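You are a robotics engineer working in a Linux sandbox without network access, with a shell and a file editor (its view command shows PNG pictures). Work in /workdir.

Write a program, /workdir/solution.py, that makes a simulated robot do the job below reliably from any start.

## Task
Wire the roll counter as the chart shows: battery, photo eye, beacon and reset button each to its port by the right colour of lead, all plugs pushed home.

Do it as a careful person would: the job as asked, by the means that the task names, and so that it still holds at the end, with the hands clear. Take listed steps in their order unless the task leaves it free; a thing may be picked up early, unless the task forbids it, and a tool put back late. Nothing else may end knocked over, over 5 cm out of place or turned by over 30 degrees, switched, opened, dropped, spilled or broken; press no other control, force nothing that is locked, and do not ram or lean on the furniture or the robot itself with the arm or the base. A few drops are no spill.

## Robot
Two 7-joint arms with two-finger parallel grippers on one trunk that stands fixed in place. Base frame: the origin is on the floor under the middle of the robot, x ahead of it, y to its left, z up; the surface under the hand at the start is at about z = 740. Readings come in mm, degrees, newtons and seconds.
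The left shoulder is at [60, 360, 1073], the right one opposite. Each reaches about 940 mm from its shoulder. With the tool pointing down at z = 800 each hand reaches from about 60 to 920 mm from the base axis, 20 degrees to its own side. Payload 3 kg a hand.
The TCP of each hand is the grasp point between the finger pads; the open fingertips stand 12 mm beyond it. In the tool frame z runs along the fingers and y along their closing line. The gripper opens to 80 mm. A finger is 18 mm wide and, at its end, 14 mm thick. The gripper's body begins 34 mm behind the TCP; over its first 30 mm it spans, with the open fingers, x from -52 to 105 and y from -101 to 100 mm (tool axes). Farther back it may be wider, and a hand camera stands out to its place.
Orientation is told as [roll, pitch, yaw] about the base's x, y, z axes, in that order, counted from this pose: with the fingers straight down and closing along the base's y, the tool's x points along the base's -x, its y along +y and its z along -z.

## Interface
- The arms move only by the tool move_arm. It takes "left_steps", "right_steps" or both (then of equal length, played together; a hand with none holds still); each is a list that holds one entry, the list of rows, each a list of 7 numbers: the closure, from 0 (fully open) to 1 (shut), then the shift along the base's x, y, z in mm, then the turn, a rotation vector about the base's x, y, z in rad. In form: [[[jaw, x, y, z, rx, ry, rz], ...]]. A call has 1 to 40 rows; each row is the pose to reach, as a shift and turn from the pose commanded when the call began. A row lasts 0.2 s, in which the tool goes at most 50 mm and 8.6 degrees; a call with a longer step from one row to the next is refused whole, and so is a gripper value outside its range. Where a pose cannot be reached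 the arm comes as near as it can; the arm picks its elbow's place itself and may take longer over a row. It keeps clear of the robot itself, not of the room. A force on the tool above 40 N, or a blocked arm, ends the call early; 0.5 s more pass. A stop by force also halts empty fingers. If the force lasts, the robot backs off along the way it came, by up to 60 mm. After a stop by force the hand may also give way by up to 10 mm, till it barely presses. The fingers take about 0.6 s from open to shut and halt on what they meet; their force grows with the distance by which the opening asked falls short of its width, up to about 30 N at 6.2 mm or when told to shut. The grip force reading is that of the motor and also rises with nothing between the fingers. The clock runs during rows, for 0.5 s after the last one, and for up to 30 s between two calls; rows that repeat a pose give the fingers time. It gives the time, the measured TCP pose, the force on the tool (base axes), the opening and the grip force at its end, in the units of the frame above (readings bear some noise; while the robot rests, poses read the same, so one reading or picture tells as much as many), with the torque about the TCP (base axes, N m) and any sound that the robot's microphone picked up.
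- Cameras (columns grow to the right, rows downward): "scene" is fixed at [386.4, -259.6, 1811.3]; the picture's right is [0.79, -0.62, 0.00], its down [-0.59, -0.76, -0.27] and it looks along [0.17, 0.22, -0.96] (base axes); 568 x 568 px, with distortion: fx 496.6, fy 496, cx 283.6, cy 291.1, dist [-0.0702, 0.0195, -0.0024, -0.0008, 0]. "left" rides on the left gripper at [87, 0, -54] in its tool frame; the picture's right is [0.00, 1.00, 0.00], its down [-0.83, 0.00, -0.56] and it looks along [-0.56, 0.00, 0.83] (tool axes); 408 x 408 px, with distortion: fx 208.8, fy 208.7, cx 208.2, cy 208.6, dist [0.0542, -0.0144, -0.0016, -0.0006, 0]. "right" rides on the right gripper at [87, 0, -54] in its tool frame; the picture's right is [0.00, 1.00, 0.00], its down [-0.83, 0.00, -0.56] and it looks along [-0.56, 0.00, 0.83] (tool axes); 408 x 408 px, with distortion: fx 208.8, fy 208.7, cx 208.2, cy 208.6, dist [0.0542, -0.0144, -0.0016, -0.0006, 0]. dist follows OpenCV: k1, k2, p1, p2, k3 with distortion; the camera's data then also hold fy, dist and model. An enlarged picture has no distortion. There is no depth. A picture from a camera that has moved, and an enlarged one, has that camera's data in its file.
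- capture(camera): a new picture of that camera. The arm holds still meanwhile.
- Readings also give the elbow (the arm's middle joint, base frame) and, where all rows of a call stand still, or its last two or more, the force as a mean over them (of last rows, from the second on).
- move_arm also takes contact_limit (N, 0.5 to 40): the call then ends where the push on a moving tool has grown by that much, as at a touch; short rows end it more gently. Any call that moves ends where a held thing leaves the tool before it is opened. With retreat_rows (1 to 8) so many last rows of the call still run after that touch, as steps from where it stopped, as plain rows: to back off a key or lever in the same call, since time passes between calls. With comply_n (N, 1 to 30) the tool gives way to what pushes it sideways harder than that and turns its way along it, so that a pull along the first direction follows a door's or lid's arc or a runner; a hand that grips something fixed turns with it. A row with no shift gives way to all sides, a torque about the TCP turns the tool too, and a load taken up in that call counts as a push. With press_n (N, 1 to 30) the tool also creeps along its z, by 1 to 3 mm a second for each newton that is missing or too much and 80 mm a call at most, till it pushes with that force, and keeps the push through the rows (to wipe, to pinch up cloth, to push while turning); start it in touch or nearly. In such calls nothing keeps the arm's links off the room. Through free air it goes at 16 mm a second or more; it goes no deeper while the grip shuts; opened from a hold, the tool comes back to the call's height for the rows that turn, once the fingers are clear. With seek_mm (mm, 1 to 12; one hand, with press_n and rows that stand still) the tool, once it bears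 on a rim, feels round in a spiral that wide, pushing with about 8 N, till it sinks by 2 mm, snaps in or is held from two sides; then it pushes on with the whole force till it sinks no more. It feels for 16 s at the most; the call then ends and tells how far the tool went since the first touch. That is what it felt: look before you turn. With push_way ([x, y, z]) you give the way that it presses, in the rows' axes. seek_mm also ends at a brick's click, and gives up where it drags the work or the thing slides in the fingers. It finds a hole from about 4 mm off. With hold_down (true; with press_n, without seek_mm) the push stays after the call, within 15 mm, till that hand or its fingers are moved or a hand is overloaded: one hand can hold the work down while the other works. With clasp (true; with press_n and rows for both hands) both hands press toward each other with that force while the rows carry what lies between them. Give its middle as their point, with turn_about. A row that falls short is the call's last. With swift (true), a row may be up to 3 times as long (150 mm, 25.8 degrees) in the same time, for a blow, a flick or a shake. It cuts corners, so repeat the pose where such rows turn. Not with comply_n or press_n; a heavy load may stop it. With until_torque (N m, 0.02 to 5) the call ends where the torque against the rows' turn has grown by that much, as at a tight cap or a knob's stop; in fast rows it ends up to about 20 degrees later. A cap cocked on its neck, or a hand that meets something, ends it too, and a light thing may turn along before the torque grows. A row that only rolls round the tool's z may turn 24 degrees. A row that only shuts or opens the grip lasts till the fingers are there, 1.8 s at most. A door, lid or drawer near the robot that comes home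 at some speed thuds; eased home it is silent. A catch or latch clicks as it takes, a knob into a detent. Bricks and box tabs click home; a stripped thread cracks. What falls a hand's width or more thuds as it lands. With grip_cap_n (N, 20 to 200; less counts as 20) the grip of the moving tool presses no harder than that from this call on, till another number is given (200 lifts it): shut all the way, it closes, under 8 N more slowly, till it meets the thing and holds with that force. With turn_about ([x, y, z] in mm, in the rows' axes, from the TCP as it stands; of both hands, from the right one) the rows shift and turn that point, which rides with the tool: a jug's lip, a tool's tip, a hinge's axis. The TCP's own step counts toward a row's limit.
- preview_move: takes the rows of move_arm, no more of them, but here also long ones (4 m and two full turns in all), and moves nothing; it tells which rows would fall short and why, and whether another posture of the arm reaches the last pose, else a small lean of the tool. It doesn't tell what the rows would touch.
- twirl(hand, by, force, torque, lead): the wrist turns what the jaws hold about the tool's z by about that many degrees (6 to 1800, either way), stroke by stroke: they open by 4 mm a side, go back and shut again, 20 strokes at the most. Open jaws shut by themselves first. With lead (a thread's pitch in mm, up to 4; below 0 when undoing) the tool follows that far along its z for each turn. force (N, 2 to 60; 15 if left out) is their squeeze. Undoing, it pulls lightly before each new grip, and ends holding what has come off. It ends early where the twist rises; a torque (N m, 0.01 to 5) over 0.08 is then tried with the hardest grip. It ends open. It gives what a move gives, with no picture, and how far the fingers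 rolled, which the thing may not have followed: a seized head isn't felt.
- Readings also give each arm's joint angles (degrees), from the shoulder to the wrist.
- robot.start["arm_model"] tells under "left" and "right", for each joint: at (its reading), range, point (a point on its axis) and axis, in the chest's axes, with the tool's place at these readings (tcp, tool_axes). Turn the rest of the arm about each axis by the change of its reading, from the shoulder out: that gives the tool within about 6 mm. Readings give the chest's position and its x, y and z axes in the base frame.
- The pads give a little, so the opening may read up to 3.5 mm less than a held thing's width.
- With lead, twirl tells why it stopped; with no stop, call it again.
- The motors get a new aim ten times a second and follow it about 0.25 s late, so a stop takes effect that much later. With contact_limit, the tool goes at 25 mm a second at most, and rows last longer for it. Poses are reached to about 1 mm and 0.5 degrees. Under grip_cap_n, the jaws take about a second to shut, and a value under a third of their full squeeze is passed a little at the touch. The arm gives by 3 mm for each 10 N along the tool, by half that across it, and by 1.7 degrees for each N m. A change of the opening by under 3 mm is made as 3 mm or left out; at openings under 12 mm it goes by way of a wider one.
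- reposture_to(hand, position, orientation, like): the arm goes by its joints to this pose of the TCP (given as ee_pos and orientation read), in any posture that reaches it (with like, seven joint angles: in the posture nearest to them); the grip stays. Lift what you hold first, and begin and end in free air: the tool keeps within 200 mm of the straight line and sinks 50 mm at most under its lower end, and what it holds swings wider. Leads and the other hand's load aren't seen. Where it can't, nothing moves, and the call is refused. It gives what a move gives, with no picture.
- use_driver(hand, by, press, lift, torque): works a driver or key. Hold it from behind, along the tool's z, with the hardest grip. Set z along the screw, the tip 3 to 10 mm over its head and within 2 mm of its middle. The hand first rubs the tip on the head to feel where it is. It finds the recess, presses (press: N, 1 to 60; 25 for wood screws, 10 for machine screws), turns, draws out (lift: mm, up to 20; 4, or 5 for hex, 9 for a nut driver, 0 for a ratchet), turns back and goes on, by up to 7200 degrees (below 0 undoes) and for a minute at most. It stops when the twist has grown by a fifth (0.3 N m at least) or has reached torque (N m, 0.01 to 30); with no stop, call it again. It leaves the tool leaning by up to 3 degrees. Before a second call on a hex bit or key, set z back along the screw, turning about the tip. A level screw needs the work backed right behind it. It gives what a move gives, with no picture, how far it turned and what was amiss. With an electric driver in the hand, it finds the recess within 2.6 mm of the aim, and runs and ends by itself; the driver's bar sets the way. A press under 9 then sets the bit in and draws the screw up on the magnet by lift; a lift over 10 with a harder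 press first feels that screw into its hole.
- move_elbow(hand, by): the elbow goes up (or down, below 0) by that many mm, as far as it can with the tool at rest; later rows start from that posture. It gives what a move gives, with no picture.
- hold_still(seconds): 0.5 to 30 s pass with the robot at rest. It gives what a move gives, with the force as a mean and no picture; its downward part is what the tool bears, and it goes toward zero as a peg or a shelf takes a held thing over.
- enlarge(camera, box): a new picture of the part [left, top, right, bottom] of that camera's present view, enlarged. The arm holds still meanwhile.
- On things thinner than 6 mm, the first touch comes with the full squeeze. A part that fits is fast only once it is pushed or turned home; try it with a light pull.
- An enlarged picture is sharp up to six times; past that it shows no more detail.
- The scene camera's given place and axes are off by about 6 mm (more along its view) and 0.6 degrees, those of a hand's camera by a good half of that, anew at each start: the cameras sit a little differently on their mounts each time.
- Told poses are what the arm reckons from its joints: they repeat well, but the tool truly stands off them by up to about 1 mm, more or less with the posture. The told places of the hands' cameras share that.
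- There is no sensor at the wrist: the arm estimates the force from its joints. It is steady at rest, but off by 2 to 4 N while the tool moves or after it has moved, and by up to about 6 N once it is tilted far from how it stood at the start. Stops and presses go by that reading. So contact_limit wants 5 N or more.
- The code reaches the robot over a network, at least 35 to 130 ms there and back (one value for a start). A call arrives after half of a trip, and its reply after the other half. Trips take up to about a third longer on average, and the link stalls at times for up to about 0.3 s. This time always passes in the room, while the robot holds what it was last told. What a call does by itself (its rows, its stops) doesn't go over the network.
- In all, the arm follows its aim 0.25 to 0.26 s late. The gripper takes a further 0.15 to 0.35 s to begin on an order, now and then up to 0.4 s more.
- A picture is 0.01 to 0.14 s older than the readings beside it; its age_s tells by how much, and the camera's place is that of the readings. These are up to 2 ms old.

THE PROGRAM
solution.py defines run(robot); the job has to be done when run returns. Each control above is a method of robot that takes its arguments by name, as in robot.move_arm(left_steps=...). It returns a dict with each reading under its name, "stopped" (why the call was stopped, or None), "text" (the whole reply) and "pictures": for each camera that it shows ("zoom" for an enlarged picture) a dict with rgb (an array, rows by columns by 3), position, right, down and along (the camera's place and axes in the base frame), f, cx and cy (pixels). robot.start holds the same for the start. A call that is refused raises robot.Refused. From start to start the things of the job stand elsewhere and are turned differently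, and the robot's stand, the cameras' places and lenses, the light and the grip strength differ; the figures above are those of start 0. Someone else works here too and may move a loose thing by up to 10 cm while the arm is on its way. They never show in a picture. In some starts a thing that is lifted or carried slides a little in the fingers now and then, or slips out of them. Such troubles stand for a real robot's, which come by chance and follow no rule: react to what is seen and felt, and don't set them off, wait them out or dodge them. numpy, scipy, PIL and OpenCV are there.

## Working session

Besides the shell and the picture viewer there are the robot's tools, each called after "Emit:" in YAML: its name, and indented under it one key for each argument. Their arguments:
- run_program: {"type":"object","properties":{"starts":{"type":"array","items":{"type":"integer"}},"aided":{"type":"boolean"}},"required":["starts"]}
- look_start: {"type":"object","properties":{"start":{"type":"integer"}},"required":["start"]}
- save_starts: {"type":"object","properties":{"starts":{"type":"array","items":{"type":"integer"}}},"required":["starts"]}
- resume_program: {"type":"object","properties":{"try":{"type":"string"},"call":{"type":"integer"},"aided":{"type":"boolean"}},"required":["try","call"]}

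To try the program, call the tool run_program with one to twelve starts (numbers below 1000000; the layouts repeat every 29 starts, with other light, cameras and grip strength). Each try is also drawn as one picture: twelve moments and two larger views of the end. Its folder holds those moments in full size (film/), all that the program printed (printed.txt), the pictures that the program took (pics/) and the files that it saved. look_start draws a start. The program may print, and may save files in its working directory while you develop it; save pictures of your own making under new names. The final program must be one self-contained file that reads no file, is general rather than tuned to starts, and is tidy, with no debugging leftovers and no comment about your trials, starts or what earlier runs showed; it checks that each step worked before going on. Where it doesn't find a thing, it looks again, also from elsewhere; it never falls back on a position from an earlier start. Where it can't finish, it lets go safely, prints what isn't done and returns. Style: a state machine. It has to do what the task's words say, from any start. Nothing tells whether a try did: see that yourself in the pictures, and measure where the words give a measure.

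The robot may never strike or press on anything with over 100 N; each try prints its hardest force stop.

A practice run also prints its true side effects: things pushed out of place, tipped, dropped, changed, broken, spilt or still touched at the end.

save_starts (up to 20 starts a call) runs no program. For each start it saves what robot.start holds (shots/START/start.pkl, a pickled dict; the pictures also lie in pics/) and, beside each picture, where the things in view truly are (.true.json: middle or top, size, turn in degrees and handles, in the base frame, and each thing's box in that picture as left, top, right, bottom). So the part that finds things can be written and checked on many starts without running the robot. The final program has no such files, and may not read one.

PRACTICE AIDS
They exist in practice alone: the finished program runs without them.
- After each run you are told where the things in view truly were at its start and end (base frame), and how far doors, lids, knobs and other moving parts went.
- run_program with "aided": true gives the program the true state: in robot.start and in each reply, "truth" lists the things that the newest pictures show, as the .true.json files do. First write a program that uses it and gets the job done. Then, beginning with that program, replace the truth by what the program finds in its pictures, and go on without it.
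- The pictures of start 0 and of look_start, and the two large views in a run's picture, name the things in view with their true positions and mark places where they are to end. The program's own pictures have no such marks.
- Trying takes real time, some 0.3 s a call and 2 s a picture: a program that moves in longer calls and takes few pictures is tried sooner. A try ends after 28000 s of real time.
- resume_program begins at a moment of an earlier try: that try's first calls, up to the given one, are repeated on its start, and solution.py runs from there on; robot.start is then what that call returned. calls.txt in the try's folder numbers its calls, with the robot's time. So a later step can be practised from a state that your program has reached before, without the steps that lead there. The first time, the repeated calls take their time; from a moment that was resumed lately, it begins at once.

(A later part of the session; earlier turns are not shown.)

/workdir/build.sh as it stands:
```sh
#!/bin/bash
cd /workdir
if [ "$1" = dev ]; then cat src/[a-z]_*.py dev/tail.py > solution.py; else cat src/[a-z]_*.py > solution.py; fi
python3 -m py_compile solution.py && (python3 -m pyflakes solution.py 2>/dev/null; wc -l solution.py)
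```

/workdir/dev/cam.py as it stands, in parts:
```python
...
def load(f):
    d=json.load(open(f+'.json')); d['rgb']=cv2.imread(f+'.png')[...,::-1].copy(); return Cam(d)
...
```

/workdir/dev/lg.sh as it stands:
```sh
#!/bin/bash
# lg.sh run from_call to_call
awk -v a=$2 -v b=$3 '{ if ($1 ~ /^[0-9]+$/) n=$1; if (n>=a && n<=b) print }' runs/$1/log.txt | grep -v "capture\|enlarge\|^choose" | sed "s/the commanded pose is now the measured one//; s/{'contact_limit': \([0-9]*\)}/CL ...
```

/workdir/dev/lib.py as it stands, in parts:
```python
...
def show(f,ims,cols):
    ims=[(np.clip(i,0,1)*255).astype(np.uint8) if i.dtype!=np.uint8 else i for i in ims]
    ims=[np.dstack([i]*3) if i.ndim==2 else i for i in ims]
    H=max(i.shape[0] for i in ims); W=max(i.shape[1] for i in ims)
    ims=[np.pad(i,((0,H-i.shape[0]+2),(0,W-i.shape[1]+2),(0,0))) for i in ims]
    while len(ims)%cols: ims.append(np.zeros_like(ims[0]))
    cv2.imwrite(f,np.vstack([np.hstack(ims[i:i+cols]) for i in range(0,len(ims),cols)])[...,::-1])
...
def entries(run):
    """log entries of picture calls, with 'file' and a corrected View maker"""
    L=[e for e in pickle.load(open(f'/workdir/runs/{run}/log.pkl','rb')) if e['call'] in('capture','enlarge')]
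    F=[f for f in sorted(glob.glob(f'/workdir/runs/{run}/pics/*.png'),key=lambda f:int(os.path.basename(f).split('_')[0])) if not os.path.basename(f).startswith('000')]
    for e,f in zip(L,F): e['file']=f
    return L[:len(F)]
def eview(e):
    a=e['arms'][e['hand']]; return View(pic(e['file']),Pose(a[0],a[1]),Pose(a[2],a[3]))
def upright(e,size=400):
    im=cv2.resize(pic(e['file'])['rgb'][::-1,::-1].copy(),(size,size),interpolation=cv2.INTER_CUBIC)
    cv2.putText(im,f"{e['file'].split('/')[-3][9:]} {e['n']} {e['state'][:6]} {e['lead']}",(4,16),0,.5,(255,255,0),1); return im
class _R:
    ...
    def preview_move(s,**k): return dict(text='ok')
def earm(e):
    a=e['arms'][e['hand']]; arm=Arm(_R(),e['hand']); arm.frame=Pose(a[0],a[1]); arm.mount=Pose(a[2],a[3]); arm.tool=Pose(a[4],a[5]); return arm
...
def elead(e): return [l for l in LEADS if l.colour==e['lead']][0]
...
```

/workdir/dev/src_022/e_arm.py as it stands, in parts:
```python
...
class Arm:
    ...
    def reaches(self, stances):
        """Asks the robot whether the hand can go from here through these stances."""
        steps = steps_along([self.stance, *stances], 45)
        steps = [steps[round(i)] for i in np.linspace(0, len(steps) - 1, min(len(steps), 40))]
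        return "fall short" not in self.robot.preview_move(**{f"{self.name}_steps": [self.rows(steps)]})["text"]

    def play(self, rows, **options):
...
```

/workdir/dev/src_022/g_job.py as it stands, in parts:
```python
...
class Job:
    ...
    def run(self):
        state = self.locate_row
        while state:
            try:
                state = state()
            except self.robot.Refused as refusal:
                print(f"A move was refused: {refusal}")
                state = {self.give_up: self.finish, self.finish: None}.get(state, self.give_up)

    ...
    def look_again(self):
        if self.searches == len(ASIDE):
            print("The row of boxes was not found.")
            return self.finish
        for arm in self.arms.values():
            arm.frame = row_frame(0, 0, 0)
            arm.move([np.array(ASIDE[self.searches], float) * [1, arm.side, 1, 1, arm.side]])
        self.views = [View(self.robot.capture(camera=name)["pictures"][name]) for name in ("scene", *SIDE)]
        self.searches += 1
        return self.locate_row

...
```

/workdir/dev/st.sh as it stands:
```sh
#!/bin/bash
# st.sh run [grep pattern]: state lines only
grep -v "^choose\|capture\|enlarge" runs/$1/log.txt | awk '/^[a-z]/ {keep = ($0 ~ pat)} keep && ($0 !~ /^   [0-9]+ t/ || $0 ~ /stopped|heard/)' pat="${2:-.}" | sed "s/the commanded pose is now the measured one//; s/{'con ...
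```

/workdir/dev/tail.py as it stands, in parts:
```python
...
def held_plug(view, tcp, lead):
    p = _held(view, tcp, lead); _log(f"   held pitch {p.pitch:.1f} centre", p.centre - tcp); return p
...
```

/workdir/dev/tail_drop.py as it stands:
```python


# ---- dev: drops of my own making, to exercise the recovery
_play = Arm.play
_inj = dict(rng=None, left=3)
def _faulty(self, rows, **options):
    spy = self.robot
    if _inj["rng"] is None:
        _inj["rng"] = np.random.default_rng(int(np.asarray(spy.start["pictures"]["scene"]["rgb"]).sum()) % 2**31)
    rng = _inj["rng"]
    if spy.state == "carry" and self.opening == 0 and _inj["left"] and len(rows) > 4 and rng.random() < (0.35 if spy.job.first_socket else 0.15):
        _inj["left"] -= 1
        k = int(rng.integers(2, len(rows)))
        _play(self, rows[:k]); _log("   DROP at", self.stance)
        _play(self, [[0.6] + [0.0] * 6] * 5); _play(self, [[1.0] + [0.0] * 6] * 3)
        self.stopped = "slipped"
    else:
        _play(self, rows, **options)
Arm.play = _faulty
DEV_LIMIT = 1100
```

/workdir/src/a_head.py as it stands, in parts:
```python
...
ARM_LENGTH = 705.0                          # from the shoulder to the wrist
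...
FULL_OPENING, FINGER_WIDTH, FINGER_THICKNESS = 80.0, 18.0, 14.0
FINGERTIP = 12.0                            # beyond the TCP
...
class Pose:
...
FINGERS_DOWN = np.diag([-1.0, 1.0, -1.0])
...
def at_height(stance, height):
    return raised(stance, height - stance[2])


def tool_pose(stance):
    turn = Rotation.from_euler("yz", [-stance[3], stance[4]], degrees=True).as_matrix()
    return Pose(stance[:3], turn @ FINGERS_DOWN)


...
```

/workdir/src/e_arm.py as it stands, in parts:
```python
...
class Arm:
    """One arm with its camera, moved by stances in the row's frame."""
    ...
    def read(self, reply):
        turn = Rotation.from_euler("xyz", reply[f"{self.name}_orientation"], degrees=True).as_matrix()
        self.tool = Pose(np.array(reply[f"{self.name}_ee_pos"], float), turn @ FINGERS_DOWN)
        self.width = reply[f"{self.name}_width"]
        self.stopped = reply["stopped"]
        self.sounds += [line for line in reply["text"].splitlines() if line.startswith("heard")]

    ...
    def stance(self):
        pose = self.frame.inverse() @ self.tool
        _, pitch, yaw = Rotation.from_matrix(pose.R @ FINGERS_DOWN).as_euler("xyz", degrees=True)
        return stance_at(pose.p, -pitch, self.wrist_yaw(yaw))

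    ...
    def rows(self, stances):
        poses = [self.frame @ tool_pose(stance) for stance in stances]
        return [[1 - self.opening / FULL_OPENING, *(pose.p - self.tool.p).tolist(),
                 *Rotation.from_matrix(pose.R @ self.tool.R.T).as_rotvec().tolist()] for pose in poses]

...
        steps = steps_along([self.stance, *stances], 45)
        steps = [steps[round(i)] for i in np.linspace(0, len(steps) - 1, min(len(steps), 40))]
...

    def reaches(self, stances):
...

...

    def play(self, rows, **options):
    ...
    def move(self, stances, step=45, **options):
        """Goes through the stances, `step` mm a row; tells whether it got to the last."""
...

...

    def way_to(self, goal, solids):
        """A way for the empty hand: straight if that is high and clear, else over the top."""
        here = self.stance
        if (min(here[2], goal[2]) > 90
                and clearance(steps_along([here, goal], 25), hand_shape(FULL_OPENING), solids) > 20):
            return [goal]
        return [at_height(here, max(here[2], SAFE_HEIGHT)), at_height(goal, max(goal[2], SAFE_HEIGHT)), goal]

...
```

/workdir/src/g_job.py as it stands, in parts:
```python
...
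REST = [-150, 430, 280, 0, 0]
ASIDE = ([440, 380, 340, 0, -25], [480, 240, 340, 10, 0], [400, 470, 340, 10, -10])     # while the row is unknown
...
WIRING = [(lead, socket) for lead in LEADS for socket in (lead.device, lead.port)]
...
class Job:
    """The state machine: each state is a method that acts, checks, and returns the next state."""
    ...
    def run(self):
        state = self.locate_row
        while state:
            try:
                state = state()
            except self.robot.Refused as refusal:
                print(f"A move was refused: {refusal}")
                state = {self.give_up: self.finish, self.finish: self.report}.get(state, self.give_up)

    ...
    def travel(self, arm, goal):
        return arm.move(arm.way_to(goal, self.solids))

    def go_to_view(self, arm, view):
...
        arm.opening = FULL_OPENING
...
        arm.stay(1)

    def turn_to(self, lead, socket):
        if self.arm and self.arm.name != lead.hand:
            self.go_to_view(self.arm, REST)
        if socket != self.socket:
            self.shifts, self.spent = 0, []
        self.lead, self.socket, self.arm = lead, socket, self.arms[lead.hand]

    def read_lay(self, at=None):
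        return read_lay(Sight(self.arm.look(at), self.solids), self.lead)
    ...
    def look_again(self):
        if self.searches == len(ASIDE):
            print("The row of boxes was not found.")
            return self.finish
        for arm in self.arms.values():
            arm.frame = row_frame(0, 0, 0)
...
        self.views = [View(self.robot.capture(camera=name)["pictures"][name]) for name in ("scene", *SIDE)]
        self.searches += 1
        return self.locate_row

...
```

```bash
cd /workdir; python3 - <<'EOF'
def edit(p,*pairs):
    s=open(p).read()
    for a,b in pairs:
        assert s.count(a)==1,a
        s=s.replace(a,b)
    open(p,'w').write(s)
edit('src/a_head.py',("""FULL_OPENING, FINGER_WIDTH""","""EASY_POSTURE = [0, 0, 0, 125, 0, 55, 0]     # joint angles, far from their ends
FULL_OPENING, FINGER_WIDTH"""))
edit('src/e_arm.py',('''    def reaches(self, stances):
        """Asks the robot whether the hand can go from here through these stances."""
''','''    def preview(self, stances):
        """What the robot says of going from here through these stances."""
'''),('''        return "fall short" not in self.robot.preview_move(**{f"{self.name}_steps": [self.rows(steps)]})["text"]
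''','''        return self.robot.preview_move(**{f"{self.name}_steps": [self.rows(steps)]})["text"]

    def reaches(self, stances):
        return "fall short" not in self.preview(stances)

    def mirrored(self, stance):
        """A stance of the left hand, for this hand."""
        return np.array(stance, float) * [1, self.side, 1, 1, self.side]
'''),('''    def way_to(self, goal, solids):
''','''    def untwist(self, goal):
        """Rises to the height of a stance and goes to it by the joints, into the arm's easy posture."""
        self.move([at_height(self.stance, goal[2])])
        pose = self.frame @ tool_pose(goal)
        angles = Rotation.from_matrix(pose.R @ FINGERS_DOWN).as_euler("xyz", degrees=True)
        self.read(self.robot.reposture_to(hand=self.name, position=pose.p.tolist(), orientation=angles.tolist(),
                                          like=EASY_POSTURE))

    def way_to(self, goal, solids):
'''))
edit('src/g_job.py',('''        arm.opening = FULL_OPENING
        self.travel(arm, np.array(view, float) * [1, arm.side, 1, 1, arm.side])
''','''        """Takes the empty hand to a view; a wrist that has turned over on earlier moves is untwisted first."""
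        arm.opening = FULL_OPENING
        if "another posture" in arm.preview(arm.way_to(arm.mirrored(view), self.solids)):
            arm.untwist(arm.mirrored(REST))
        self.travel(arm, arm.mirrored(view))
'''),("arm.move([np.array(ASIDE[self.searches], float) * [1, arm.side, 1, 1, arm.side]])","arm.move([arm.mirrored(ASIDE[self.searches])])"),
("{self.give_up: self.finish, self.finish: None}","{self.give_up: self.finish, self.finish: self.report}"),
('''            self.go_to_view(self.arm, REST)
        for lead, socket in WIRING:
            if socket not in self.checked:''','''            self.go_to_view(self.arm, REST)
        return self.report

    def report(self):
        for lead, socket in WIRING:
            if socket not in self.checked:'''))
EOF
./build.sh dev; cat >> solution.py <<'EOF'

# dev: resumed with the red battery plug in and the wrist turned over
_e = [e for e in pickle.load(open("/workdir/runs/023_start135/log.pkl", "rb")) if e["n"] == 87][0] if False else None
EOF
python3 - <<'EOF'
import pickle,numpy as np
e=[e for e in pickle.load(open('/workdir/runs/023_start135/log.pkl','rb')) if e['n']==87][0]
A={h:[np.array(x).tolist() for x in a[:4]] for h,a in e['arms'].items()}
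s=open('/workdir/solution.py').read().split("# dev: resumed")[0]
s+=f'''
_A={A}
_init=Job.__init__
def _resumed(self, robot):
    if set(robot.start.get("pictures") or ()) != {{"scene","left","right"}}:
        robot.start = dict(robot.start, pictures={{n: robot._r.capture(camera=n)["pictures"][n] for n in ("scene","left","right")}})
    _init(self, robot)
    for h,a in _A.items():
        self.arms[h].frame=Pose(np.array(a[0]),np.array(a[1])); self.arms[h].mount=Pose(np.array(a[2]),np.array(a[3]))
    self.plugged={{"battery"}}; self.firm={{"battery"}}
    self.locate_row=self.choose_socket
Job.__init__=_resumed
'''
open('/workdir/solution.py','w').write(s)
EOF
python3 -m py_compile solution.py && echo ok
```

```text
1405 solution.py
ok
```

Emit:
resume_program:
  try: "023_start135"
  call: 87
  aided: true

```text
start 135: the program ran to its end; ended at 465 s after 263 calls; force stops 0; side effects: none; picture: runs/026_start135/film.png
truly, at the start (base frame, mm): blue lead middle [764.0, -320.0, 743.0]; blue plug middle [865.0, -259.0, 747.0], turned -70.0 degrees; blue plug middle [880.0, -300.0, 747.0], turned -70.0 degrees; red lead middle [777.0, 318.0, 743.0]; red plug middle [893.0, 314.0, 747.0], turned -103.0 degrees; red plug middle [883.0, 271.0, 747.0], turned -103.0 degrees; green lead middle [684.0, -393.0, 744.0]; green plug middle [781.0, -314.0, 747.0], turned -56.0 degrees; green plug middle [799.0, -347.0, 747.0], turned -59.0 degrees; yellow lead middle [709.0, 454.0, 743.0]; yellow plug middle [825.0, 474.0, 747.0], turned -91.0 degrees; yellow plug middle [824.0, 430.0, 747.0], turned -91.0 degrees
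truly, at the end (base frame, mm): blue lead middle [607.0, -38.0, 770.0]; blue plug middle [697.0, -143.0, 780.0], turned -91.0 degrees; blue plug middle [697.0, 67.0, 780.0], turned -90.0 degrees; red lead middle [614.0, 123.0, 761.0]; red plug middle [695.0, 23.0, 779.0], turned -90.0 degrees; red plug middle [695.0, 225.0, 780.0], turned -90.0 degrees; green lead middle [611.0, -125.0, 773.0]; green plug middle [705.0, -22.0, 780.0], turned 90.0 degrees; green plug middle [705.0, -225.0, 780.0], turned 90.0 degrees; yellow lead middle [611.0, 38.0, 767.0]; yellow plug middle [697.0, -67.0, 780.0], turned -90.0 degrees; yellow plug middle [697.0, 143.0, 780.0], turned -90.0 degrees
spci spci spci sDspci spci sDsDsHsDspci spci vvvvvvvv 8 t 464.9
```

```bash
cd /workdir; grep -n -B3 -A3 "REPOSTURE" runs/026_start135/log.txt | cut -c1-260; grep "gap\|held pitch" runs/026_start135/log.txt | cut -c1-70; grep " J " runs/026_start135/log.txt | python3 -c "
import sys,re
J=[(int(l.split()[0]),l.split()[2],list(map(int,re.search(r'J \[([^]]*)\]',l).group(1).split()))) for l in sys.stdin]
for x in sorted(J,key=lambda x:x[2][5])[:6]: print(x)"
```

```text
2-survey red 12 V t0 truth (-34 397 7 y32 t90) (-14 225 40 y0 t90)
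3-   1 preview left hand would fall short: row 2, 3, 4, 5 (row 2: joint 6, 7 at its end (1 is at the shoulder); short by 19.0 mm and 6.0 degrees; another posture of the arm reaches the last pose)
4-   2 t114.0 l 3r [-95.1 376.6 250.4  30.6 -17.4] F [-0.3, 0.0, -0.1] w 79.7 g 0.1 J [  10   17  -24  111 -138  -32  118]   left hand out of reach, approached as far as the arm can: row 3 (row 3: joint 6, 7 at its end (1 is at the shoulder); short by 28.0 mm 
5:   3 t118.3 REPOSTURE {'hand': 'left', 'position': [558.2269110337572, 429.2921098272564, 1020.2013446820433], 'orientation': [0.0, 0.0, 0.1488095409293381], 'like': [0, 0, 0, 125, 0, 55, 0]} [4.0, -4.3, -11.8, 131.5, -0.9, 52.7, -7.0] None
6-   4 t119.5 l 3r [-109.7  330.1  249.9   -0.2   -0.1] F [0.9, 1.5, 1.1] w 79.7 g 0.2 J [  9   4  -6 126   0  50   3]  
7-   5 t120.2 l 1r [-109.6  330.   249.8   -0.1   -0.1] F [1.0, 1.1, 0.5] w 79.7 g 0.2 J [  9   4  -6 126   1  50   3]  
8-   6 capture left
   held pitch -1.3 centre [  9.   -0.4 -10.1]
   held pitch 0.1 centre [ 9.  -0.1 -9.4]
   held pitch -1.0 centre [ 9.   0.4 -9.1]
   held pitch -0.0 centre [ 9.   0.3 -9. ]
   held pitch 0.2 centre [ 9.  -0.1 -9.2]
   held pitch 1.1 centre [ 9.   0.2 -8.7]
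   held pitch 8.0 centre [ 9.  -0.1 -7.5]
   held pitch 0.3 centre [ 9.  -0.1 -9.5]
   gap red battery -1.0
   gap red 12 V -0.25
   gap yellow photo eye -0.75
   gap yellow SENSOR -0.25
   gap blue beacon -0.0
   gap blue LAMP -0.75
   gap green reset button -0.0
   gap green RESET -0.75
(2, 'l', [10, 17, -24, 111, -138, -32, 118])
(187, 'r', [-8, 42, 1, 121, -41, -9, 27])
(188, 'r', [-9, 42, 1, 121, -41, -9, 27])
(92, 'r', [-12, 42, 12, 123, -23, -8, -3])
(93, 'r', [-12, 42, 12, 123, -23, -8, -3])
(186, 'r', [-10, 39, 2, 122, -41, -7, 27])
```

```bash
cd /workdir; ./build.sh; cp solution.py dev/cand_026.py; ./build.sh dev; cat dev/tail_drop.py >> solution.py; python3 - <<'EOF'
import random,os,re
used={int(re.search(r'start(\d+)',d).group(1)) for d in os.listdir('/workdir/runs')}
random.seed(27)
for k in range(3):
    L=list(range(29)); random.shuffle(L)
    S=[29*random.randrange(100,34000)+l for l in L]
    assert not used&set(S)
    print(S)
EOF
```

```text
1340 solution.py
1405 solution.py
[912325, 483608, 264296, 644965, 435203, 270829, 190546, 747817, 576944, 74322, 164286, 326344, 876335, 291047, 506651, 99685, 331510, 31522, 862064, 290307, 661167, 793176, 126384, 588097, 834745, 891613, 673228, 27014, 688886]
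[544107, 978289, 225936, 45656, 544498, 414574, 910678, 232729, 10287, 112185, 711590, 363312, 565773, 187441, 63934, 806637, 783343, 878271, 9510, 346325, 671372, 30509, 364401, 434054, 726958, 367458, 628844, 732130, 122240]
[633995, 113228, 433935, 240445, 894934, 153572, 466869, 827214, 607106, 584809, 85885, 242711, 199549, 764258, 167923, 714501, 390826, 318220, 41485, 359068, 846785, 98923, 846488, 99276, 424585, 535632, 388083, 182034, 846086]
```

Emit:
run_program:
  starts: [912325,483608,264296,644965,435203,270829,190546,747817,576944,74322,164286,326344]
  aided: true

```text
start 912325: the program ran to its end; ended at 465 s after 361 calls; force stops 0; side effects: none; picture: runs/027_start912325/film.png
truly, at the start (base frame, mm): blue lead middle [616.0, -457.0, 743.0]; blue plug middle [728.0, -494.0, 747.0], turned -119.0 degrees; blue plug middle [707.0, -533.0, 747.0], turned -119.0 degrees; red lead middle [597.0, 190.0, 743.0]; red plug middle [693.0, 253.0, 747.0], turned -68.0 degrees; red plug middle [710.0, 213.0, 747.0], turned -68.0 degrees; green lead middle [783.0, -447.0, 743.0]; green plug middle [885.0, -381.0, 747.0], turned -67.0 degrees; green plug middle [902.0, -421.0, 747.0], turned -67.0 degrees; yellow lead middle [761.0, 264.0, 743.0]; yellow plug middle [869.0, 223.0, 747.0], turned -115.0 degrees; yellow plug middle [850.0, 184.0, 747.0], turned -115.0 degrees
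truly, at the end (base frame, mm): blue lead middle [626.0, -133.0, 769.0]; blue plug middle [697.0, -33.0, 780.0], turned -90.0 degrees; blue plug middle [697.0, -243.0, 780.0], turned -91.0 degrees; red lead middle [615.0, 20.0, 765.0]; red plug middle [695.0, -77.0, 779.0], turned -90.0 degrees; red plug middle [695.0, 125.0, 780.0], turned -90.0 degrees; green lead middle [614.0, -233.0, 769.0]; green plug middle [705.0, -325.0, 780.0], turned -90.0 degrees; green plug middle [705.0, -122.0, 780.0], turned -90.0 degrees; yellow lead middle [603.0, -52.0, 767.0]; yellow plug middle [697.0, -167.0, 780.0], turned -90.0 degrees; yellow plug middle [697.0, 43.0, 780.0], turned -90.0 degrees
sDspci spci sDspci spci sDspcBspci sDspci spci spcBsDHUci spci vvvvvvvv 8 t 464.8

start 483608: the program ran to its end; ended at 469 s after 352 calls; force stops 0; side effects: none; picture: runs/027_start483608/film.png
truly, at the start (base frame, mm): blue lead middle [558.0, -489.0, 743.0]; blue plug middle [674.0, -464.0, 747.0], turned -89.0 degrees; blue plug middle [674.0, -508.0, 747.0], turned -89.0 degrees; red lead middle [787.0, 254.0, 743.0]; red plug middle [896.0, 214.0, 747.0], turned -121.0 degrees; red plug middle [873.0, 177.0, 747.0], turned -121.0 degrees; green lead middle [585.0, -361.0, 743.0]; green plug middle [709.0, -341.0, 747.0], turned -91.0 degrees; green plug middle [708.0, -385.0, 747.0], turned -91.0 degrees; yellow lead middle [782.0, 315.0, 743.0]; yellow plug middle [873.0, 314.0, 747.0], turned -66.0 degrees; yellow plug middle [890.0, 274.0, 747.0], turned -66.0 degrees
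truly, at the end (base frame, mm): blue lead middle [610.0, -88.0, 769.0]; blue plug middle [697.0, -193.0, 780.0], turned -90.0 degrees; blue plug middle [697.0, 17.0, 780.0], turned -90.0 degrees; red lead middle [595.0, 64.0, 758.0]; red plug middle [695.0, 175.0, 780.0], turned -89.0 degrees; red plug middle [695.0, -27.0, 780.0], turned -90.0 degrees; green lead middle [612.0, -172.0, 766.0]; green plug middle [705.0, -275.0, 780.0], turned -90.0 degrees; green plug middle [705.0, -72.0, 780.0], turned -90.0 degrees; yellow lead middle [617.0, -16.0, 769.0]; yellow plug middle [697.0, -118.0, 780.0], turned -90.0 degrees; yellow plug middle [697.0, 93.0, 780.0], turned -90.0 degrees
sDspcBspci sDspci spci sDspci spcBsDspci sDspci spci spci vvvvvvvv 8 t 468.6

start 264296: the program ran to its end; ended at 839 s after 658 calls; force stops 0; side effects: none; picture: runs/027_start264296/film.png
truly, at the start (base frame, mm): blue lead middle [764.0, -319.0, 743.0]; blue plug middle [866.0, -258.0, 747.0], turned -70.0 degrees; blue plug middle [880.0, -300.0, 747.0], turned -70.0 degrees; red lead middle [777.0, 318.0, 743.0]; red plug middle [893.0, 314.0, 747.0], turned -103.0 degrees; red plug middle [883.0, 271.0, 747.0], turned -103.0 degrees; green lead middle [684.0, -393.0, 744.0]; green plug middle [782.0, -314.0, 747.0], turned -56.0 degrees; green plug middle [799.0, -347.0, 747.0], turned -59.0 degrees; yellow lead middle [709.0, 454.0, 743.0]; yellow plug middle [825.0, 474.0, 747.0], turned -91.0 degrees; yellow plug middle [824.0, 430.0, 747.0], turned -91.0 degrees
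truly, at the end (base frame, mm): blue lead middle [617.0, -36.0, 766.0]; blue plug middle [697.0, -142.0, 780.0], turned -91.0 degrees; blue plug middle [697.0, 68.0, 780.0], turned -90.0 degrees; red lead middle [614.0, 123.0, 761.0]; red plug middle [695.0, 23.0, 780.0], turned -90.0 degrees; red plug middle [695.0, 225.0, 780.0], turned -90.0 degrees; green lead middle [635.0, -113.0, 776.0]; green plug middle [705.0, -22.0, 780.0], turned -90.0 degrees; green plug middle [705.0, -224.0, 780.0], turned 89.0 degrees; yellow lead middle [622.0, 40.0, 761.0]; yellow plug middle [697.0, -67.0, 780.0], turned -90.0 degrees; yellow plug middle [697.0, 143.0, 780.0], turned -89.0 degrees
spci sDspci spci spcBsDspcBsDHUci sDspci sDspcBsDsHsDsDsHsDspci spci sDspci sDspci vvvvvvvvFspsDspspsDsHUci spci vvvvvvvv 8 t 838.9

start 644965: the program ran to its end; ended at 503 s after 398 calls; force stops 0; side effects: none; picture: runs/027_start644965/film.png
truly, at the start (base frame, mm): blue lead middle [768.0, -453.0, 743.0]; blue plug middle [879.0, -415.0, 747.0], turned -82.0 degrees; blue plug middle [886.0, -458.0, 747.0], turned -82.0 degrees; red lead middle [605.0, 277.0, 743.0]; red plug middle [699.0, 344.0, 747.0], turned -65.0 degrees; red plug middle [717.0, 304.0, 747.0], turned -65.0 degrees; green lead middle [668.0, -299.0, 743.0]; green plug middle [793.0, -286.0, 747.0], turned -94.0 degrees; green plug middle [789.0, -330.0, 747.0], turned -94.0 degrees; yellow lead middle [715.0, 429.0, 743.0]; yellow plug middle [828.0, 396.0, 747.0], turned -117.0 degrees; yellow plug middle [809.0, 357.0, 747.0], turned -117.0 degrees
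truly, at the end (base frame, mm): blue lead middle [611.0, -37.0, 769.0]; blue plug middle [697.0, -143.0, 780.0], turned -90.0 degrees; blue plug middle [697.0, 68.0, 780.0], turned -90.0 degrees; red lead middle [624.0, 122.0, 765.0]; red plug middle [694.0, 225.0, 780.0], turned -89.0 degrees; red plug middle [695.0, 23.0, 780.0], turned -90.0 degrees; green lead middle [606.0, -125.0, 771.0]; green plug middle [705.0, -225.0, 780.0], turned -90.0 degrees; green plug middle [705.0, -22.0, 780.0], turned -90.0 degrees; yellow lead middle [609.0, 41.0, 768.0]; yellow plug middle [697.0, -67.0, 780.0], turned -91.0 degrees; yellow plug middle [697.0, 143.0, 780.0], turned -90.0 degrees
sDspcBspci sDspci spci spcBsDHUci sDspci spcBspci sDspci sDspci spci vvvvvvvv 8 t 503.2

start 435203: the program ran to its end; ended at 596 s after 457 calls; force stops 0; side effects: none; picture: runs/027_start435203/film.png
truly, at the start (base frame, mm): blue lead middle [622.0, -419.0, 743.0]; blue plug middle [739.0, -404.0, 747.0], turned -94.0 degrees; blue plug middle [736.0, -448.0, 747.0], turned -94.0 degrees; red lead middle [738.0, 290.0, 744.0]; red plug middle [848.0, 299.0, 747.0], turned -85.0 degrees; red plug middle [852.0, 256.0, 747.0], turned -85.0 degrees; green lead middle [719.0, -290.0, 743.0]; green plug middle [845.0, -308.0, 747.0], turned -112.0 degrees; green plug middle [828.0, -348.0, 747.0], turned -112.0 degrees; yellow lead middle [775.0, 331.0, 743.0]; yellow plug middle [876.0, 393.0, 747.0], turned -69.0 degrees; yellow plug middle [891.0, 352.0, 747.0], turned -69.0 degrees
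truly, at the end (base frame, mm): blue lead middle [632.0, -26.0, 778.0]; blue plug middle [697.0, -142.0, 780.0], turned -91.0 degrees; blue plug middle [697.0, 67.0, 780.0], turned 89.0 degrees; red lead middle [614.0, 123.0, 761.0]; red plug middle [695.0, 23.0, 780.0], turned -90.0 degrees; red plug middle [695.0, 225.0, 780.0], turned -90.0 degrees; green lead middle [621.0, -113.0, 769.0]; green plug middle [705.0, -225.0, 780.0], turned -90.0 degrees; green plug middle [705.0, -22.0, 780.0], turned 89.0 degrees; yellow lead middle [614.0, 40.0, 764.0]; yellow plug middle [697.0, -67.0, 780.0], turned -91.0 degrees; yellow plug middle [697.0, 143.0, 780.0], turned -89.0 degrees
sDspci sDspci spci spci spci spcBsDspcBsDsHUcii spci sDspci spcBsDsDsHUci spci vvvvvvvv 8 t 595.5

start 270829: the program ran to its end; ended at 456 s after 368 calls; force stops 0; side effects: none; picture: runs/027_start270829/film.png
truly, at the start (base frame, mm): blue lead middle [744.0, -500.0, 743.0]; blue plug middle [861.0, -501.0, 747.0], turned -100.0 degrees; blue plug middle [855.0, -543.0, 747.0], turned -102.0 degrees; red lead middle [562.0, 275.0, 743.0]; red plug middle [667.0, 231.0, 747.0], turned -121.0 degrees; red plug middle [648.0, 194.0, 747.0], turned -125.0 degrees; green lead middle [714.0, -401.0, 743.0]; green plug middle [848.0, -414.0, 747.0], turned -100.0 degrees; green plug middle [819.0, -445.0, 747.0], turned -100.0 degrees; yellow lead middle [606.0, 343.0, 743.0]; yellow plug middle [725.0, 332.0, 747.0], turned -103.0 degrees; yellow plug middle [712.0, 299.0, 747.0], turned -105.0 degrees
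truly, at the end (base frame, mm): blue lead middle [609.0, -137.0, 770.0]; blue plug middle [697.0, -243.0, 780.0], turned -91.0 degrees; blue plug middle [697.0, -32.0, 780.0], turned -90.0 degrees; red lead middle [614.0, 25.0, 764.0]; red plug middle [695.0, 125.0, 780.0], turned 90.0 degrees; red plug middle [695.0, -77.0, 780.0], turned 90.0 degrees; green lead middle [608.0, -223.0, 769.0]; green plug middle [705.0, -325.0, 780.0], turned -90.0 degrees; green plug middle [705.0, -122.0, 780.0], turned -90.0 degrees; yellow lead middle [609.0, -60.0, 769.0]; yellow plug middle [697.0, -167.0, 780.0], turned -90.0 degrees; yellow plug middle [697.0, 43.0, 780.0], turned -89.0 degrees
spcBsDspcBspci sDspcBspci sDspci sDspci spci sDspci spci spci vvvvvvvv 8 t 455.9

start 190546: the program ran to its end; ended at 650 s after 493 calls; force stops 1, the hardest at 60 N; side effects: none; picture: runs/027_start190546/film.png
truly, at the start (base frame, mm): blue lead middle [591.0, -362.0, 743.0]; blue plug middle [703.0, -325.0, 747.0], turned -83.0 degrees; blue plug middle [709.0, -369.0, 747.0], turned -83.0 degrees; red lead middle [720.0, 389.0, 743.0]; red plug middle [834.0, 410.0, 747.0], turned -89.0 degrees; red plug middle [833.0, 366.0, 747.0], turned -90.0 degrees; green lead middle [697.0, -287.0, 743.0]; green plug middle [805.0, -229.0, 747.0], turned -65.0 degrees; green plug middle [824.0, -269.0, 747.0], turned -65.0 degrees; yellow lead middle [680.0, 408.0, 745.0]; yellow plug middle [759.0, 499.0, 747.0], turned -51.0 degrees; yellow plug middle [785.0, 458.0, 747.0], turned -52.0 degrees
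truly, at the end (base frame, mm): blue lead middle [614.0, 14.0, 768.0]; blue plug middle [697.0, -93.0, 780.0], turned -90.0 degrees; blue plug middle [697.0, 118.0, 780.0], turned -90.0 degrees; red lead middle [617.0, 170.0, 764.0]; red plug middle [695.0, 73.0, 780.0], turned -90.0 degrees; red plug middle [695.0, 275.0, 780.0], turned -90.0 degrees; green lead middle [630.0, -67.0, 781.0]; green plug middle [705.0, -174.0, 780.0], turned -91.0 degrees; green plug middle [705.0, 27.0, 780.0], turned 91.0 degrees; yellow lead middle [602.0, 96.0, 768.0]; yellow plug middle [697.0, 193.0, 780.0], turned 90.0 degrees; yellow plug middle [697.0, -17.0, 780.0], turned 89.0 degrees
sDspcBsDspci spcBsDspci sDsDsHsDspci sDspci sDspci sDspci sDspci spcBsDsDsHUci spci vvvvvvvv 8 t 650.1

start 747817: the program ran to its end; ended at 509 s after 380 calls; force stops 0; side effects: none; picture: runs/027_start747817/film.png
truly, at the start (base frame, mm): blue lead middle [799.0, -233.0, 743.0]; blue plug middle [918.0, -211.0, 747.0], turned -101.0 degrees; blue plug middle [910.0, -254.0, 747.0], turned -101.0 degrees; red lead middle [605.0, 388.0, 743.0]; red plug middle [716.0, 419.0, 747.0], turned -85.0 degrees; red plug middle [720.0, 376.0, 747.0], turned -85.0 degrees; green lead middle [541.0, -262.0, 743.0]; green plug middle [666.0, -245.0, 747.0], turned -92.0 degrees; green plug middle [664.0, -289.0, 747.0], turned -92.0 degrees; yellow lead middle [724.0, 457.0, 743.0]; yellow plug middle [841.0, 465.0, 747.0], turned -95.0 degrees; yellow plug middle [837.0, 421.0, 747.0], turned -95.0 degrees
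truly, at the end (base frame, mm): blue lead middle [612.0, 16.0, 767.0]; blue plug middle [697.0, -93.0, 780.0], turned -90.0 degrees; blue plug middle [697.0, 118.0, 780.0], turned -90.0 degrees; red lead middle [614.0, 170.0, 765.0]; red plug middle [695.0, 73.0, 780.0], turned -90.0 degrees; red plug middle [695.0, 275.0, 780.0], turned -89.0 degrees; green lead middle [612.0, -72.0, 765.0]; green plug middle [705.0, -175.0, 780.0], turned -90.0 degrees; green plug middle [705.0, 28.0, 780.0], turned -90.0 degrees; yellow lead middle [601.0, 98.0, 767.0]; yellow plug middle [697.0, -17.0, 780.0], turned -90.0 degrees; yellow plug middle [697.0, 193.0, 780.0], turned -90.0 degrees
spcii sDspcBsDspci spcBspcii sDspci sDspci spci spcBsDspci spci vvvvvvvv 8 t 508.5

start 576944: the program ran to its end; ended at 479 s after 376 calls; force stops 0; side effects: none; picture: runs/027_start576944/film.png
truly, at the start (base frame, mm): blue lead middle [651.0, -547.0, 743.0]; blue plug middle [768.0, -527.0, 747.0], turned -91.0 degrees; blue plug middle [767.0, -570.0, 747.0], turned -91.0 degrees; red lead middle [670.0, 227.0, 743.0]; red plug middle [785.0, 237.0, 747.0], turned -96.0 degrees; red plug middle [781.0, 193.0, 747.0], turned -96.0 degrees; green lead middle [779.0, -367.0, 743.0]; green plug middle [883.0, -312.0, 747.0], turned -113.0 degrees; green plug middle [865.0, -353.0, 747.0], turned -113.0 degrees; yellow lead middle [792.0, 267.0, 743.0]; yellow plug middle [866.0, 233.0, 747.0], turned -79.0 degrees; yellow plug middle [874.0, 189.0, 747.0], turned -79.0 degrees
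truly, at the end (base frame, mm): blue lead middle [612.0, -137.0, 767.0]; blue plug middle [697.0, -243.0, 780.0], turned -90.0 degrees; blue plug middle [697.0, -33.0, 780.0], turned -90.0 degrees; red lead middle [621.0, 24.0, 764.0]; red plug middle [695.0, 125.0, 780.0], turned -89.0 degrees; red plug middle [695.0, -77.0, 780.0], turned -89.0 degrees; green lead middle [619.0, -225.0, 767.0]; green plug middle [705.0, -325.0, 780.0], turned -90.0 degrees; green plug middle [705.0, -122.0, 780.0], turned -90.0 degrees; yellow lead middle [624.0, -59.0, 764.0]; yellow plug middle [697.0, -167.0, 780.0], turned -90.0 degrees; yellow plug middle [697.0, 43.0, 780.0], turned -89.0 degrees
sDspci spcBsDvFspci spci spci spcBspci spcBspci spci sDspci spci vvvvvvvv 8 t 479.2

start 74322: the program ran to its end; ended at 458 s after 362 calls; force stops 0; side effects: none; picture: runs/027_start74322/film.png
truly, at the start (base frame, mm): blue lead middle [629.0, -430.0, 743.0]; blue plug middle [745.0, -412.0, 747.0], turned -92.0 degrees; blue plug middle [744.0, -456.0, 747.0], turned -92.0 degrees; red lead middle [771.0, 275.0, 743.0]; red plug middle [865.0, 292.0, 747.0], turned -62.0 degrees; red plug middle [886.0, 254.0, 747.0], turned -62.0 degrees; green lead middle [754.0, -287.0, 743.0]; green plug middle [881.0, -304.0, 747.0], turned -125.0 degrees; green plug middle [856.0, -340.0, 747.0], turned -125.0 degrees; yellow lead middle [701.0, 388.0, 743.0]; yellow plug middle [786.0, 471.0, 747.0], turned -56.0 degrees; yellow plug middle [810.0, 434.0, 747.0], turned -56.0 degrees
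truly, at the end (base frame, mm): blue lead middle [614.0, -37.0, 765.0]; blue plug middle [697.0, -143.0, 780.0], turned -90.0 degrees; blue plug middle [697.0, 68.0, 780.0], turned -90.0 degrees; red lead middle [616.0, 121.0, 763.0]; red plug middle [695.0, 23.0, 780.0], turned -90.0 degrees; red plug middle [695.0, 225.0, 780.0], turned -89.0 degrees; green lead middle [614.0, -118.0, 765.0]; green plug middle [705.0, -225.0, 780.0], turned -90.0 degrees; green plug middle [705.0, -22.0, 780.0], turned -90.0 degrees; yellow lead middle [614.0, 39.0, 764.0]; yellow plug middle [697.0, -67.0, 780.0], turned -90.0 degrees; yellow plug middle [697.0, 143.0, 780.0], turned -89.0 degrees
sDsDsHspci spcBspci spci sDspcBsDspci spci spci sDspci spci vvvvvvvv 8 t 458.3

start 164286: the program ran to its end; ended at 549 s after 423 calls; force stops 0; side effects: none; picture: runs/027_start164286/film.png
truly, at the start (base frame, mm): blue lead middle [712.0, -456.0, 743.0]; blue plug middle [821.0, -500.0, 747.0], turned -122.0 degrees; blue plug middle [798.0, -537.0, 747.0], turned -122.0 degrees; red lead middle [740.0, 186.0, 743.0]; red plug middle [845.0, 192.0, 747.0], turned -80.0 degrees; red plug middle [853.0, 148.0, 747.0], turned -80.0 degrees; green lead middle [820.0, -449.0, 747.0]; green plug middle [916.0, -375.0, 747.0], turned -53.0 degrees; green plug middle [942.0, -410.0, 747.0], turned -53.0 degrees; yellow lead middle [696.0, 355.0, 743.0]; yellow plug middle [814.0, 351.0, 747.0], turned -103.0 degrees; yellow plug middle [804.0, 308.0, 747.0], turned -103.0 degrees
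truly, at the end (base frame, mm): blue lead middle [611.0, -138.0, 769.0]; blue plug middle [697.0, -243.0, 780.0], turned -90.0 degrees; blue plug middle [697.0, -32.0, 780.0], turned -90.0 degrees; red lead middle [619.0, 20.0, 767.0]; red plug middle [695.0, -77.0, 780.0], turned 91.0 degrees; red plug middle [695.0, 125.0, 780.0], turned -90.0 degrees; green lead middle [608.0, -225.0, 771.0]; green plug middle [705.0, -325.0, 780.0], turned -90.0 degrees; green plug middle [705.0, -122.0, 780.0], turned -90.0 degrees; yellow lead middle [602.0, -55.0, 769.0]; yellow plug middle [697.0, -167.0, 780.0], turned -90.0 degrees; yellow plug middle [697.0, 43.0, 780.0], turned -90.0 degrees
sDspci sDspcBsDspcBsHUci spci spci spcBsDspci sDspcii spcii sDspci spci vvvvvvvv 8 t 548.5

start 326344: the program ran to its end; ended at 542 s after 412 calls; force stops 0; side effects: none; picture: runs/027_start326344/film.png
truly, at the start (base frame, mm): blue lead middle [700.0, -374.0, 743.0]; blue plug middle [814.0, -407.0, 747.0], turned -117.0 degrees; blue plug middle [794.0, -446.0, 747.0], turned -117.0 degrees; red lead middle [771.0, 278.0, 743.0]; red plug middle [871.0, 283.0, 747.0], turned -74.0 degrees; red plug middle [883.0, 241.0, 747.0], turned -74.0 degrees; green lead middle [567.0, -333.0, 744.0]; green plug middle [690.0, -305.0, 747.0], turned -88.0 degrees; green plug middle [691.0, -350.0, 748.0], turned -87.0 degrees; yellow lead middle [603.0, 379.0, 743.0]; yellow plug middle [708.0, 431.0, 747.0], turned -75.0 degrees; yellow plug middle [720.0, 389.0, 747.0], turned -75.0 degrees
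truly, at the end (base frame, mm): blue lead middle [609.0, -38.0, 770.0]; blue plug middle [697.0, -143.0, 780.0], turned -90.0 degrees; blue plug middle [697.0, 67.0, 780.0], turned -90.0 degrees; red lead middle [616.0, 119.0, 767.0]; red plug middle [695.0, 22.0, 780.0], turned -90.0 degrees; red plug middle [695.0, 225.0, 780.0], turned -89.0 degrees; green lead middle [609.0, -123.0, 769.0]; green plug middle [705.0, -225.0, 780.0], turned -90.0 degrees; green plug middle [705.0, -22.0, 780.0], turned -90.0 degrees; yellow lead middle [602.0, 44.0, 769.0]; yellow plug middle [697.0, -67.0, 780.0], turned -90.0 degrees; yellow plug middle [697.0, 143.0, 780.0], turned -90.0 degrees
sDspci sDsDspcBsHUcBspcBsDspci sDspci spci sDspci spci spci sDspci spci vvvvvvvv 8 t 541.7
```

```bash
cd /workdir; n=$(grep -m1 "passed its limit" runs/027_start190546/log.txt | awk '{print $1}'); dev/lg.sh 027_start190546 $((n-6)) $((n+3)) 250 | sed 's/J \[[^]]*\]//'; echo; dev/st.sh 027_start264296 "green" 190 | sed 's/J \[[^]]*\]//' | grep -v "^survey\|seen" | head -48
```

```text
shift_lead green RESET t512.2 truth (-16 -225 40 y0 t91) (-55 -112 25 y62 t71)
 seen [-43.4 -89.1] y61 257
 take [-135. -189. 15.2 15. -14.7] open 23 thick 5.0
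 388 t518.4 r 8r [-135.8 -188.7 34.2 15. -14.9] F [-2.8, 0.1, -0.6] w 22.5 g 0.0  
 389 t520.0 r 1r [-134.7 -189.8 15.7 15. -15. ] F [-0.7, 1.5, -1.0] w 22.5 g 0.1  CL8 
 390 t521.3 r 2r [-134.7 -189.6 15.7 15. -14.5] F [-0.9, -0.4, 0.1] w 3.2 g 28.4  
 391 t524.6 r 13r [-131. -294.2 38.6 16. 3.6] F [6.4, 10.7, -1.1] w 3.2 g 28.4  9 : the force on the tool passed its limit at 60 N (the readings are from after the stop); 
 392 t527.2 r 2r [-129.4 -291.2 39.3 16.2 4.1] F [-2.4, 0.4, -0.2] w 23.2 g 0.1  
 393 t528.4 r 3r [-129.4 -291.7 142.3 16.3 3.2] F [19.3, 17.4, -19.3] w 20.4 g 0.0  
survey green RESET t528.4 truth (-23 -227 42 y5 t86) (-72 -131 35 y76 t65)

shift_lead green reset button t528.4  (62 -344 7 y-74 t90) (95 -343 8 y-97 t93)
 take [100.8 -454. 13.3 0. -34.5] open 40 thick 5.0
pick green reset button t545.6  (10 -310 7 y-59 t90) (70 -312 7 y-103 t91)
 take [62.7 -341.2 16.6 25. 66.9] open 34 thick 14.0
carry green reset button t555.5  (7 -309 7 y-61 t90) (73 -316 8 y-113 t93)
aim green reset button t564.9  (-79 -327 7 y-38 t91) (-41 -235 37 y-180 t92)
 held pitch 2.4 centre [9. -0.5 -8.8]
insert green reset button t565.8  (-79 -328 7 y-38 t90) (-41 -235 37 y-180 t93)
 433 t571.4 r 19r [-20.7 -224.7 48.6 22.4 -0. ] F [-23.0, -2.2, 3.4] w 12.5 g 44.2  heard: snap
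shift_lead green RESET t577.5  (-79 -328 7 y-61 t90) (6 -225 40 y-180 t90)
 take [-80. -327.2 17.8 0. -74.2] open 37 thick 14.0
pick green RESET t595.2  (-78 -370 7 y-66 t90) (6 -225 40 y-180 t90)
 take [-82.2 -360. 16.6 25. -66.3] open 32 thick 14.0
carry green RESET t605.0  (-78 -370 7 y-66 t90) (6 -225 40 y-180 t90)
aim green RESET t609.4  (-57 -32 35 y0 t90) (6 -224 40 y179 t90)
 held pitch -12.6 centre [9. -2. -15.9]
 held pitch 13.7 centre [9. -0.4 -5.8]
insert green RESET t611.5  (-58 -13 34 y-1 t90) (6 -224 40 y179 t90)
check_plug green reset button t652.4  (-76 -13 22 y11 t116) (6 -224 40 y179 t90)
 gap green reset button -1.0
check_plug green RESET t655.7  (-76 -13 22 y11 t116) (6 -224 40 y179 t90)
 gap green RESET None
feel_for_plug green RESET t661.4  (-76 -13 22 y11 t116) (6 -224 40 y179 t90)
 take [-24. -22.5 49.6 25. 0. ] open 26 thick 14.0
pick green RESET t674.3  (-76 -13 22 y11 t116) (6 -224 40 y179 t90)
 take [-111.8 -120.2 16.6 25. -33.1] open 37 thick 14.0
shift_lead green RESET t688.7  (-79 -23 19 y36 t103) (6 -224 40 y179 t90)
 take [-154.4 -91.6 16.2 30. 33.9] open 17 thick 5.0
pick green RESET t701.0  (-79 -24 19 y35 t103) (6 -224 40 y179 t90)
 take [-120.9 -125.1 16.6 25. -10.8] open 32 thick 14.0
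pick green RESET t715.5  (-81 -46 22 y26 t105) (6 -224 40 y179 t90)
shift_lead green RESET t723.1  (-81 -46 22 y26 t105) (6 -224 40 y179 t90)
 take [-139.2 -141.6 17.8 0. -8.4] open 32 thick 14.0
lay_out_afresh green RESET t736.4  (-81 -47 22 y26 t105) (6 -224 40 y179 t90)
unplug green RESET t736.4  (-81 -47 22 y26 t105) (6 -224 40 y179 t90)
 take [-24. -225. 49.6 25. 0. ] open 26 thick 14.0
 584 t746.2 r 12r [-69.6 -225.8 49. 24.7 -0. ] F [-0.1, 3.6, -0.7] w 12.5 g 43.3  heard: pop
carry green reset button t746.2  (-81 -47 22 y26 t105) (-40 -225 40 y-179 t90)
aim green reset button t755.7  (-200 -186 12 y138 t102) (-38 -235 37 y179 t94)
 held pitch 4.1 centre [9. -0.3 -8.3]
 held pitch 3.3 centre [9. -0.2 -8.7]
insert green reset button t757.7  (-201 -187 12 y143 t101) (-38 -215 37 y179 t94)
 592 t763.4 r 19r [-23.3 -224.9 48.4 20.8 0.1] F [-23.8, -1.9, 6.1] w 12.5 g 44.1  heard: snap
pick green RESET t770.0  (-198 -194 12 y150 t102) (6 -225 40 y-180 t90)
 take [-192.2 -192.5 16.6 25. 147.4] open 37 thick 14.0
carry green RESET t782.3  (-197 -191 13 y138 t103) (6 -225 40 y-180 t90)
aim green RESET t787.9  (-62 -31 41 y-10 t103) (6 -224 40 y179 t90)
 held pitch 12.9 centre [9. -0.5 -6.8]
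```

```bash
cd /workdir; n=$(grep -A3 "^insert green RESET t611" runs/027_start264296/log.txt | sed -n 2p | awk '{print $1}'); dev/lg.sh 027_start264296 $((n-4)) $((n+8)) 200 | sed 's/J \[[^]]*\]//'; grep -A14 "^aim green RESET t787" runs/027_start264296/log.txt | grep -v enlarge | sed 's/J \[[^]]*\]//; s/  */ /g; s/{.press_n.*}//' | cut -c1-170; cat > dev/t29.py <<'EOF'
exec(open('dev/lib.py').read())
E=[e for e in entries('027_start264296') if e['state']=='aim' and e['socket']=='RESET']
ims=[]
for e in E[:4]:
    v=eview(e); arm=earm(e); p=held_plug(v,arm.stance[:3],elead(e)); print(e['n'],p.pitch)
    ims.append(upright(e,380))
show('view/a.png',ims,4)
EOF
python3 dev/t29.py
```

```text
 463 t610.4 r 2r [-67.9 -33.8 43.3 25. -0. ] F [-1.0, 1.9, 0.5] w 12.2 g 43.7  
 held pitch -12.6 centre [ 9. -2. -15.9]
 465 t611.5 r 2r [-68.3 -12.6 43.9 24.7 -0.3] F [-0.4, 0.4, -0.4] w 12.2 g 44.0  
 held pitch 13.7 centre [ 9. -0.4 -5.8]
insert green RESET t611.5 truth (-58 -13 34 y-1 t90) (6 -224 40 y179 t90)
 467 t613.7 r 8r [-63.1 -22.2 53.6 37.6 0.5] F [-0.4, 2.3, -0.9] w 12.2 g 43.8  
 468 t618.1 r 19r [-51.7 -20.6 49.4 37. 0.5] F [-21.4, -1.5, -4.5] w 12.5 g 43.8  
 469 t621.6 r 15r [-15.8 -19.9 53. 37.5 0.5] F [-26.0, -3.1, 2.7] w 12.9 g 44.3  
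 470 t623.8 r 2r [-15.8 -19.9 52.9 37.3 0.6] F [0.6, 3.1, 2.3] w 23.9 g 0.1  
 471 t624.5 r 1r [-18.1 -22.7 65.2 37.9 0.2] F [0.1, 3.1, 2.0] w 23.9 g 0.0  
 472 t625.5 r 2r [-17.9 -22.5 150.2 37.8 0.3] F [-1.8, 0.8, 1.9] w 23.9 g 0.1  
 474 t628.1 r 10r [-150.3 -429.1 280.2 0.1 0.1] F [-1.8, -0.2, -1.3] w 79.8 g 0.1  
 475 t628.9 r 1r [-150.4 -429.6 280.1 -0. -0. ] F [-1.8, -0.2, -2.3] w 79.8 g 0.1  
check_plug red battery t628.9 truth (-14 23 40 y0 t90) (-15 225 40 y0 t90)
aim green RESET t787.9 truth (-62 -31 41 y-10 t103) (6 -224 40 y179 t90)
 609 t788.8 r 2r [-68.5 -32.4 43.5 25. -0.1] F [0.5, 3.0, 1.3] w 12.5 g 44.1 
 held pitch 12.9 centre [ 9. -0.5 -6.8]
 611 t789.9 r 2r [-67.9 -12.8 44.1 25. -0.1] F [-0.4, 0.2, -0.7] w 12.5 g 44.2 
 held pitch 12.9 centre [ 9. -0.5 -6.8]
insert green RESET t789.9 truth (-63 -11 41 y-10 t103) (6 -224 40 y179 t90)
 613 t792.1 r 8r [-58.1 -21.8 48.8 12. 0.2] F [0.4, 2.4, -3.4] w 12.5 g 44.3 
 614 t796.4 r 19r [-18. -22.2 47.3 11.4 0.2] F [-25.9, -3.5, 1.9] w 12.5 g 44.3  heard: snap
 615 t798.4 r 2r [-18. -22.2 47.3 11.4 0.2] F [-0.9, 1.9, -1.7] w 24.3 g 0.0 
 616 t799.2 r 1r [-22.5 -22.4 60. 11.9 0.1] F [0.5, 0.6, -1.8] w 24.3 g 0.0 
 617 t800.4 r 3r [-21.9 -22.1 150.2 11.8 0.1] F [1.1, 1.5, -1.0] w 24.3 g 0.2 
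choose_socket green RESET t800.4 truth (-14 -22 40 y0 t90) (6 -224 40 y179 t90)
 619 t803.0 r 10r [-151.4 -430.1 280. 0.3 0.2] F [0.2, 1.4, -0.3] w 80.2 g 0.1 
464 -12.551945167688288
466 13.657955232369108
610 12.866501624512079
612 12.92153678412873
```

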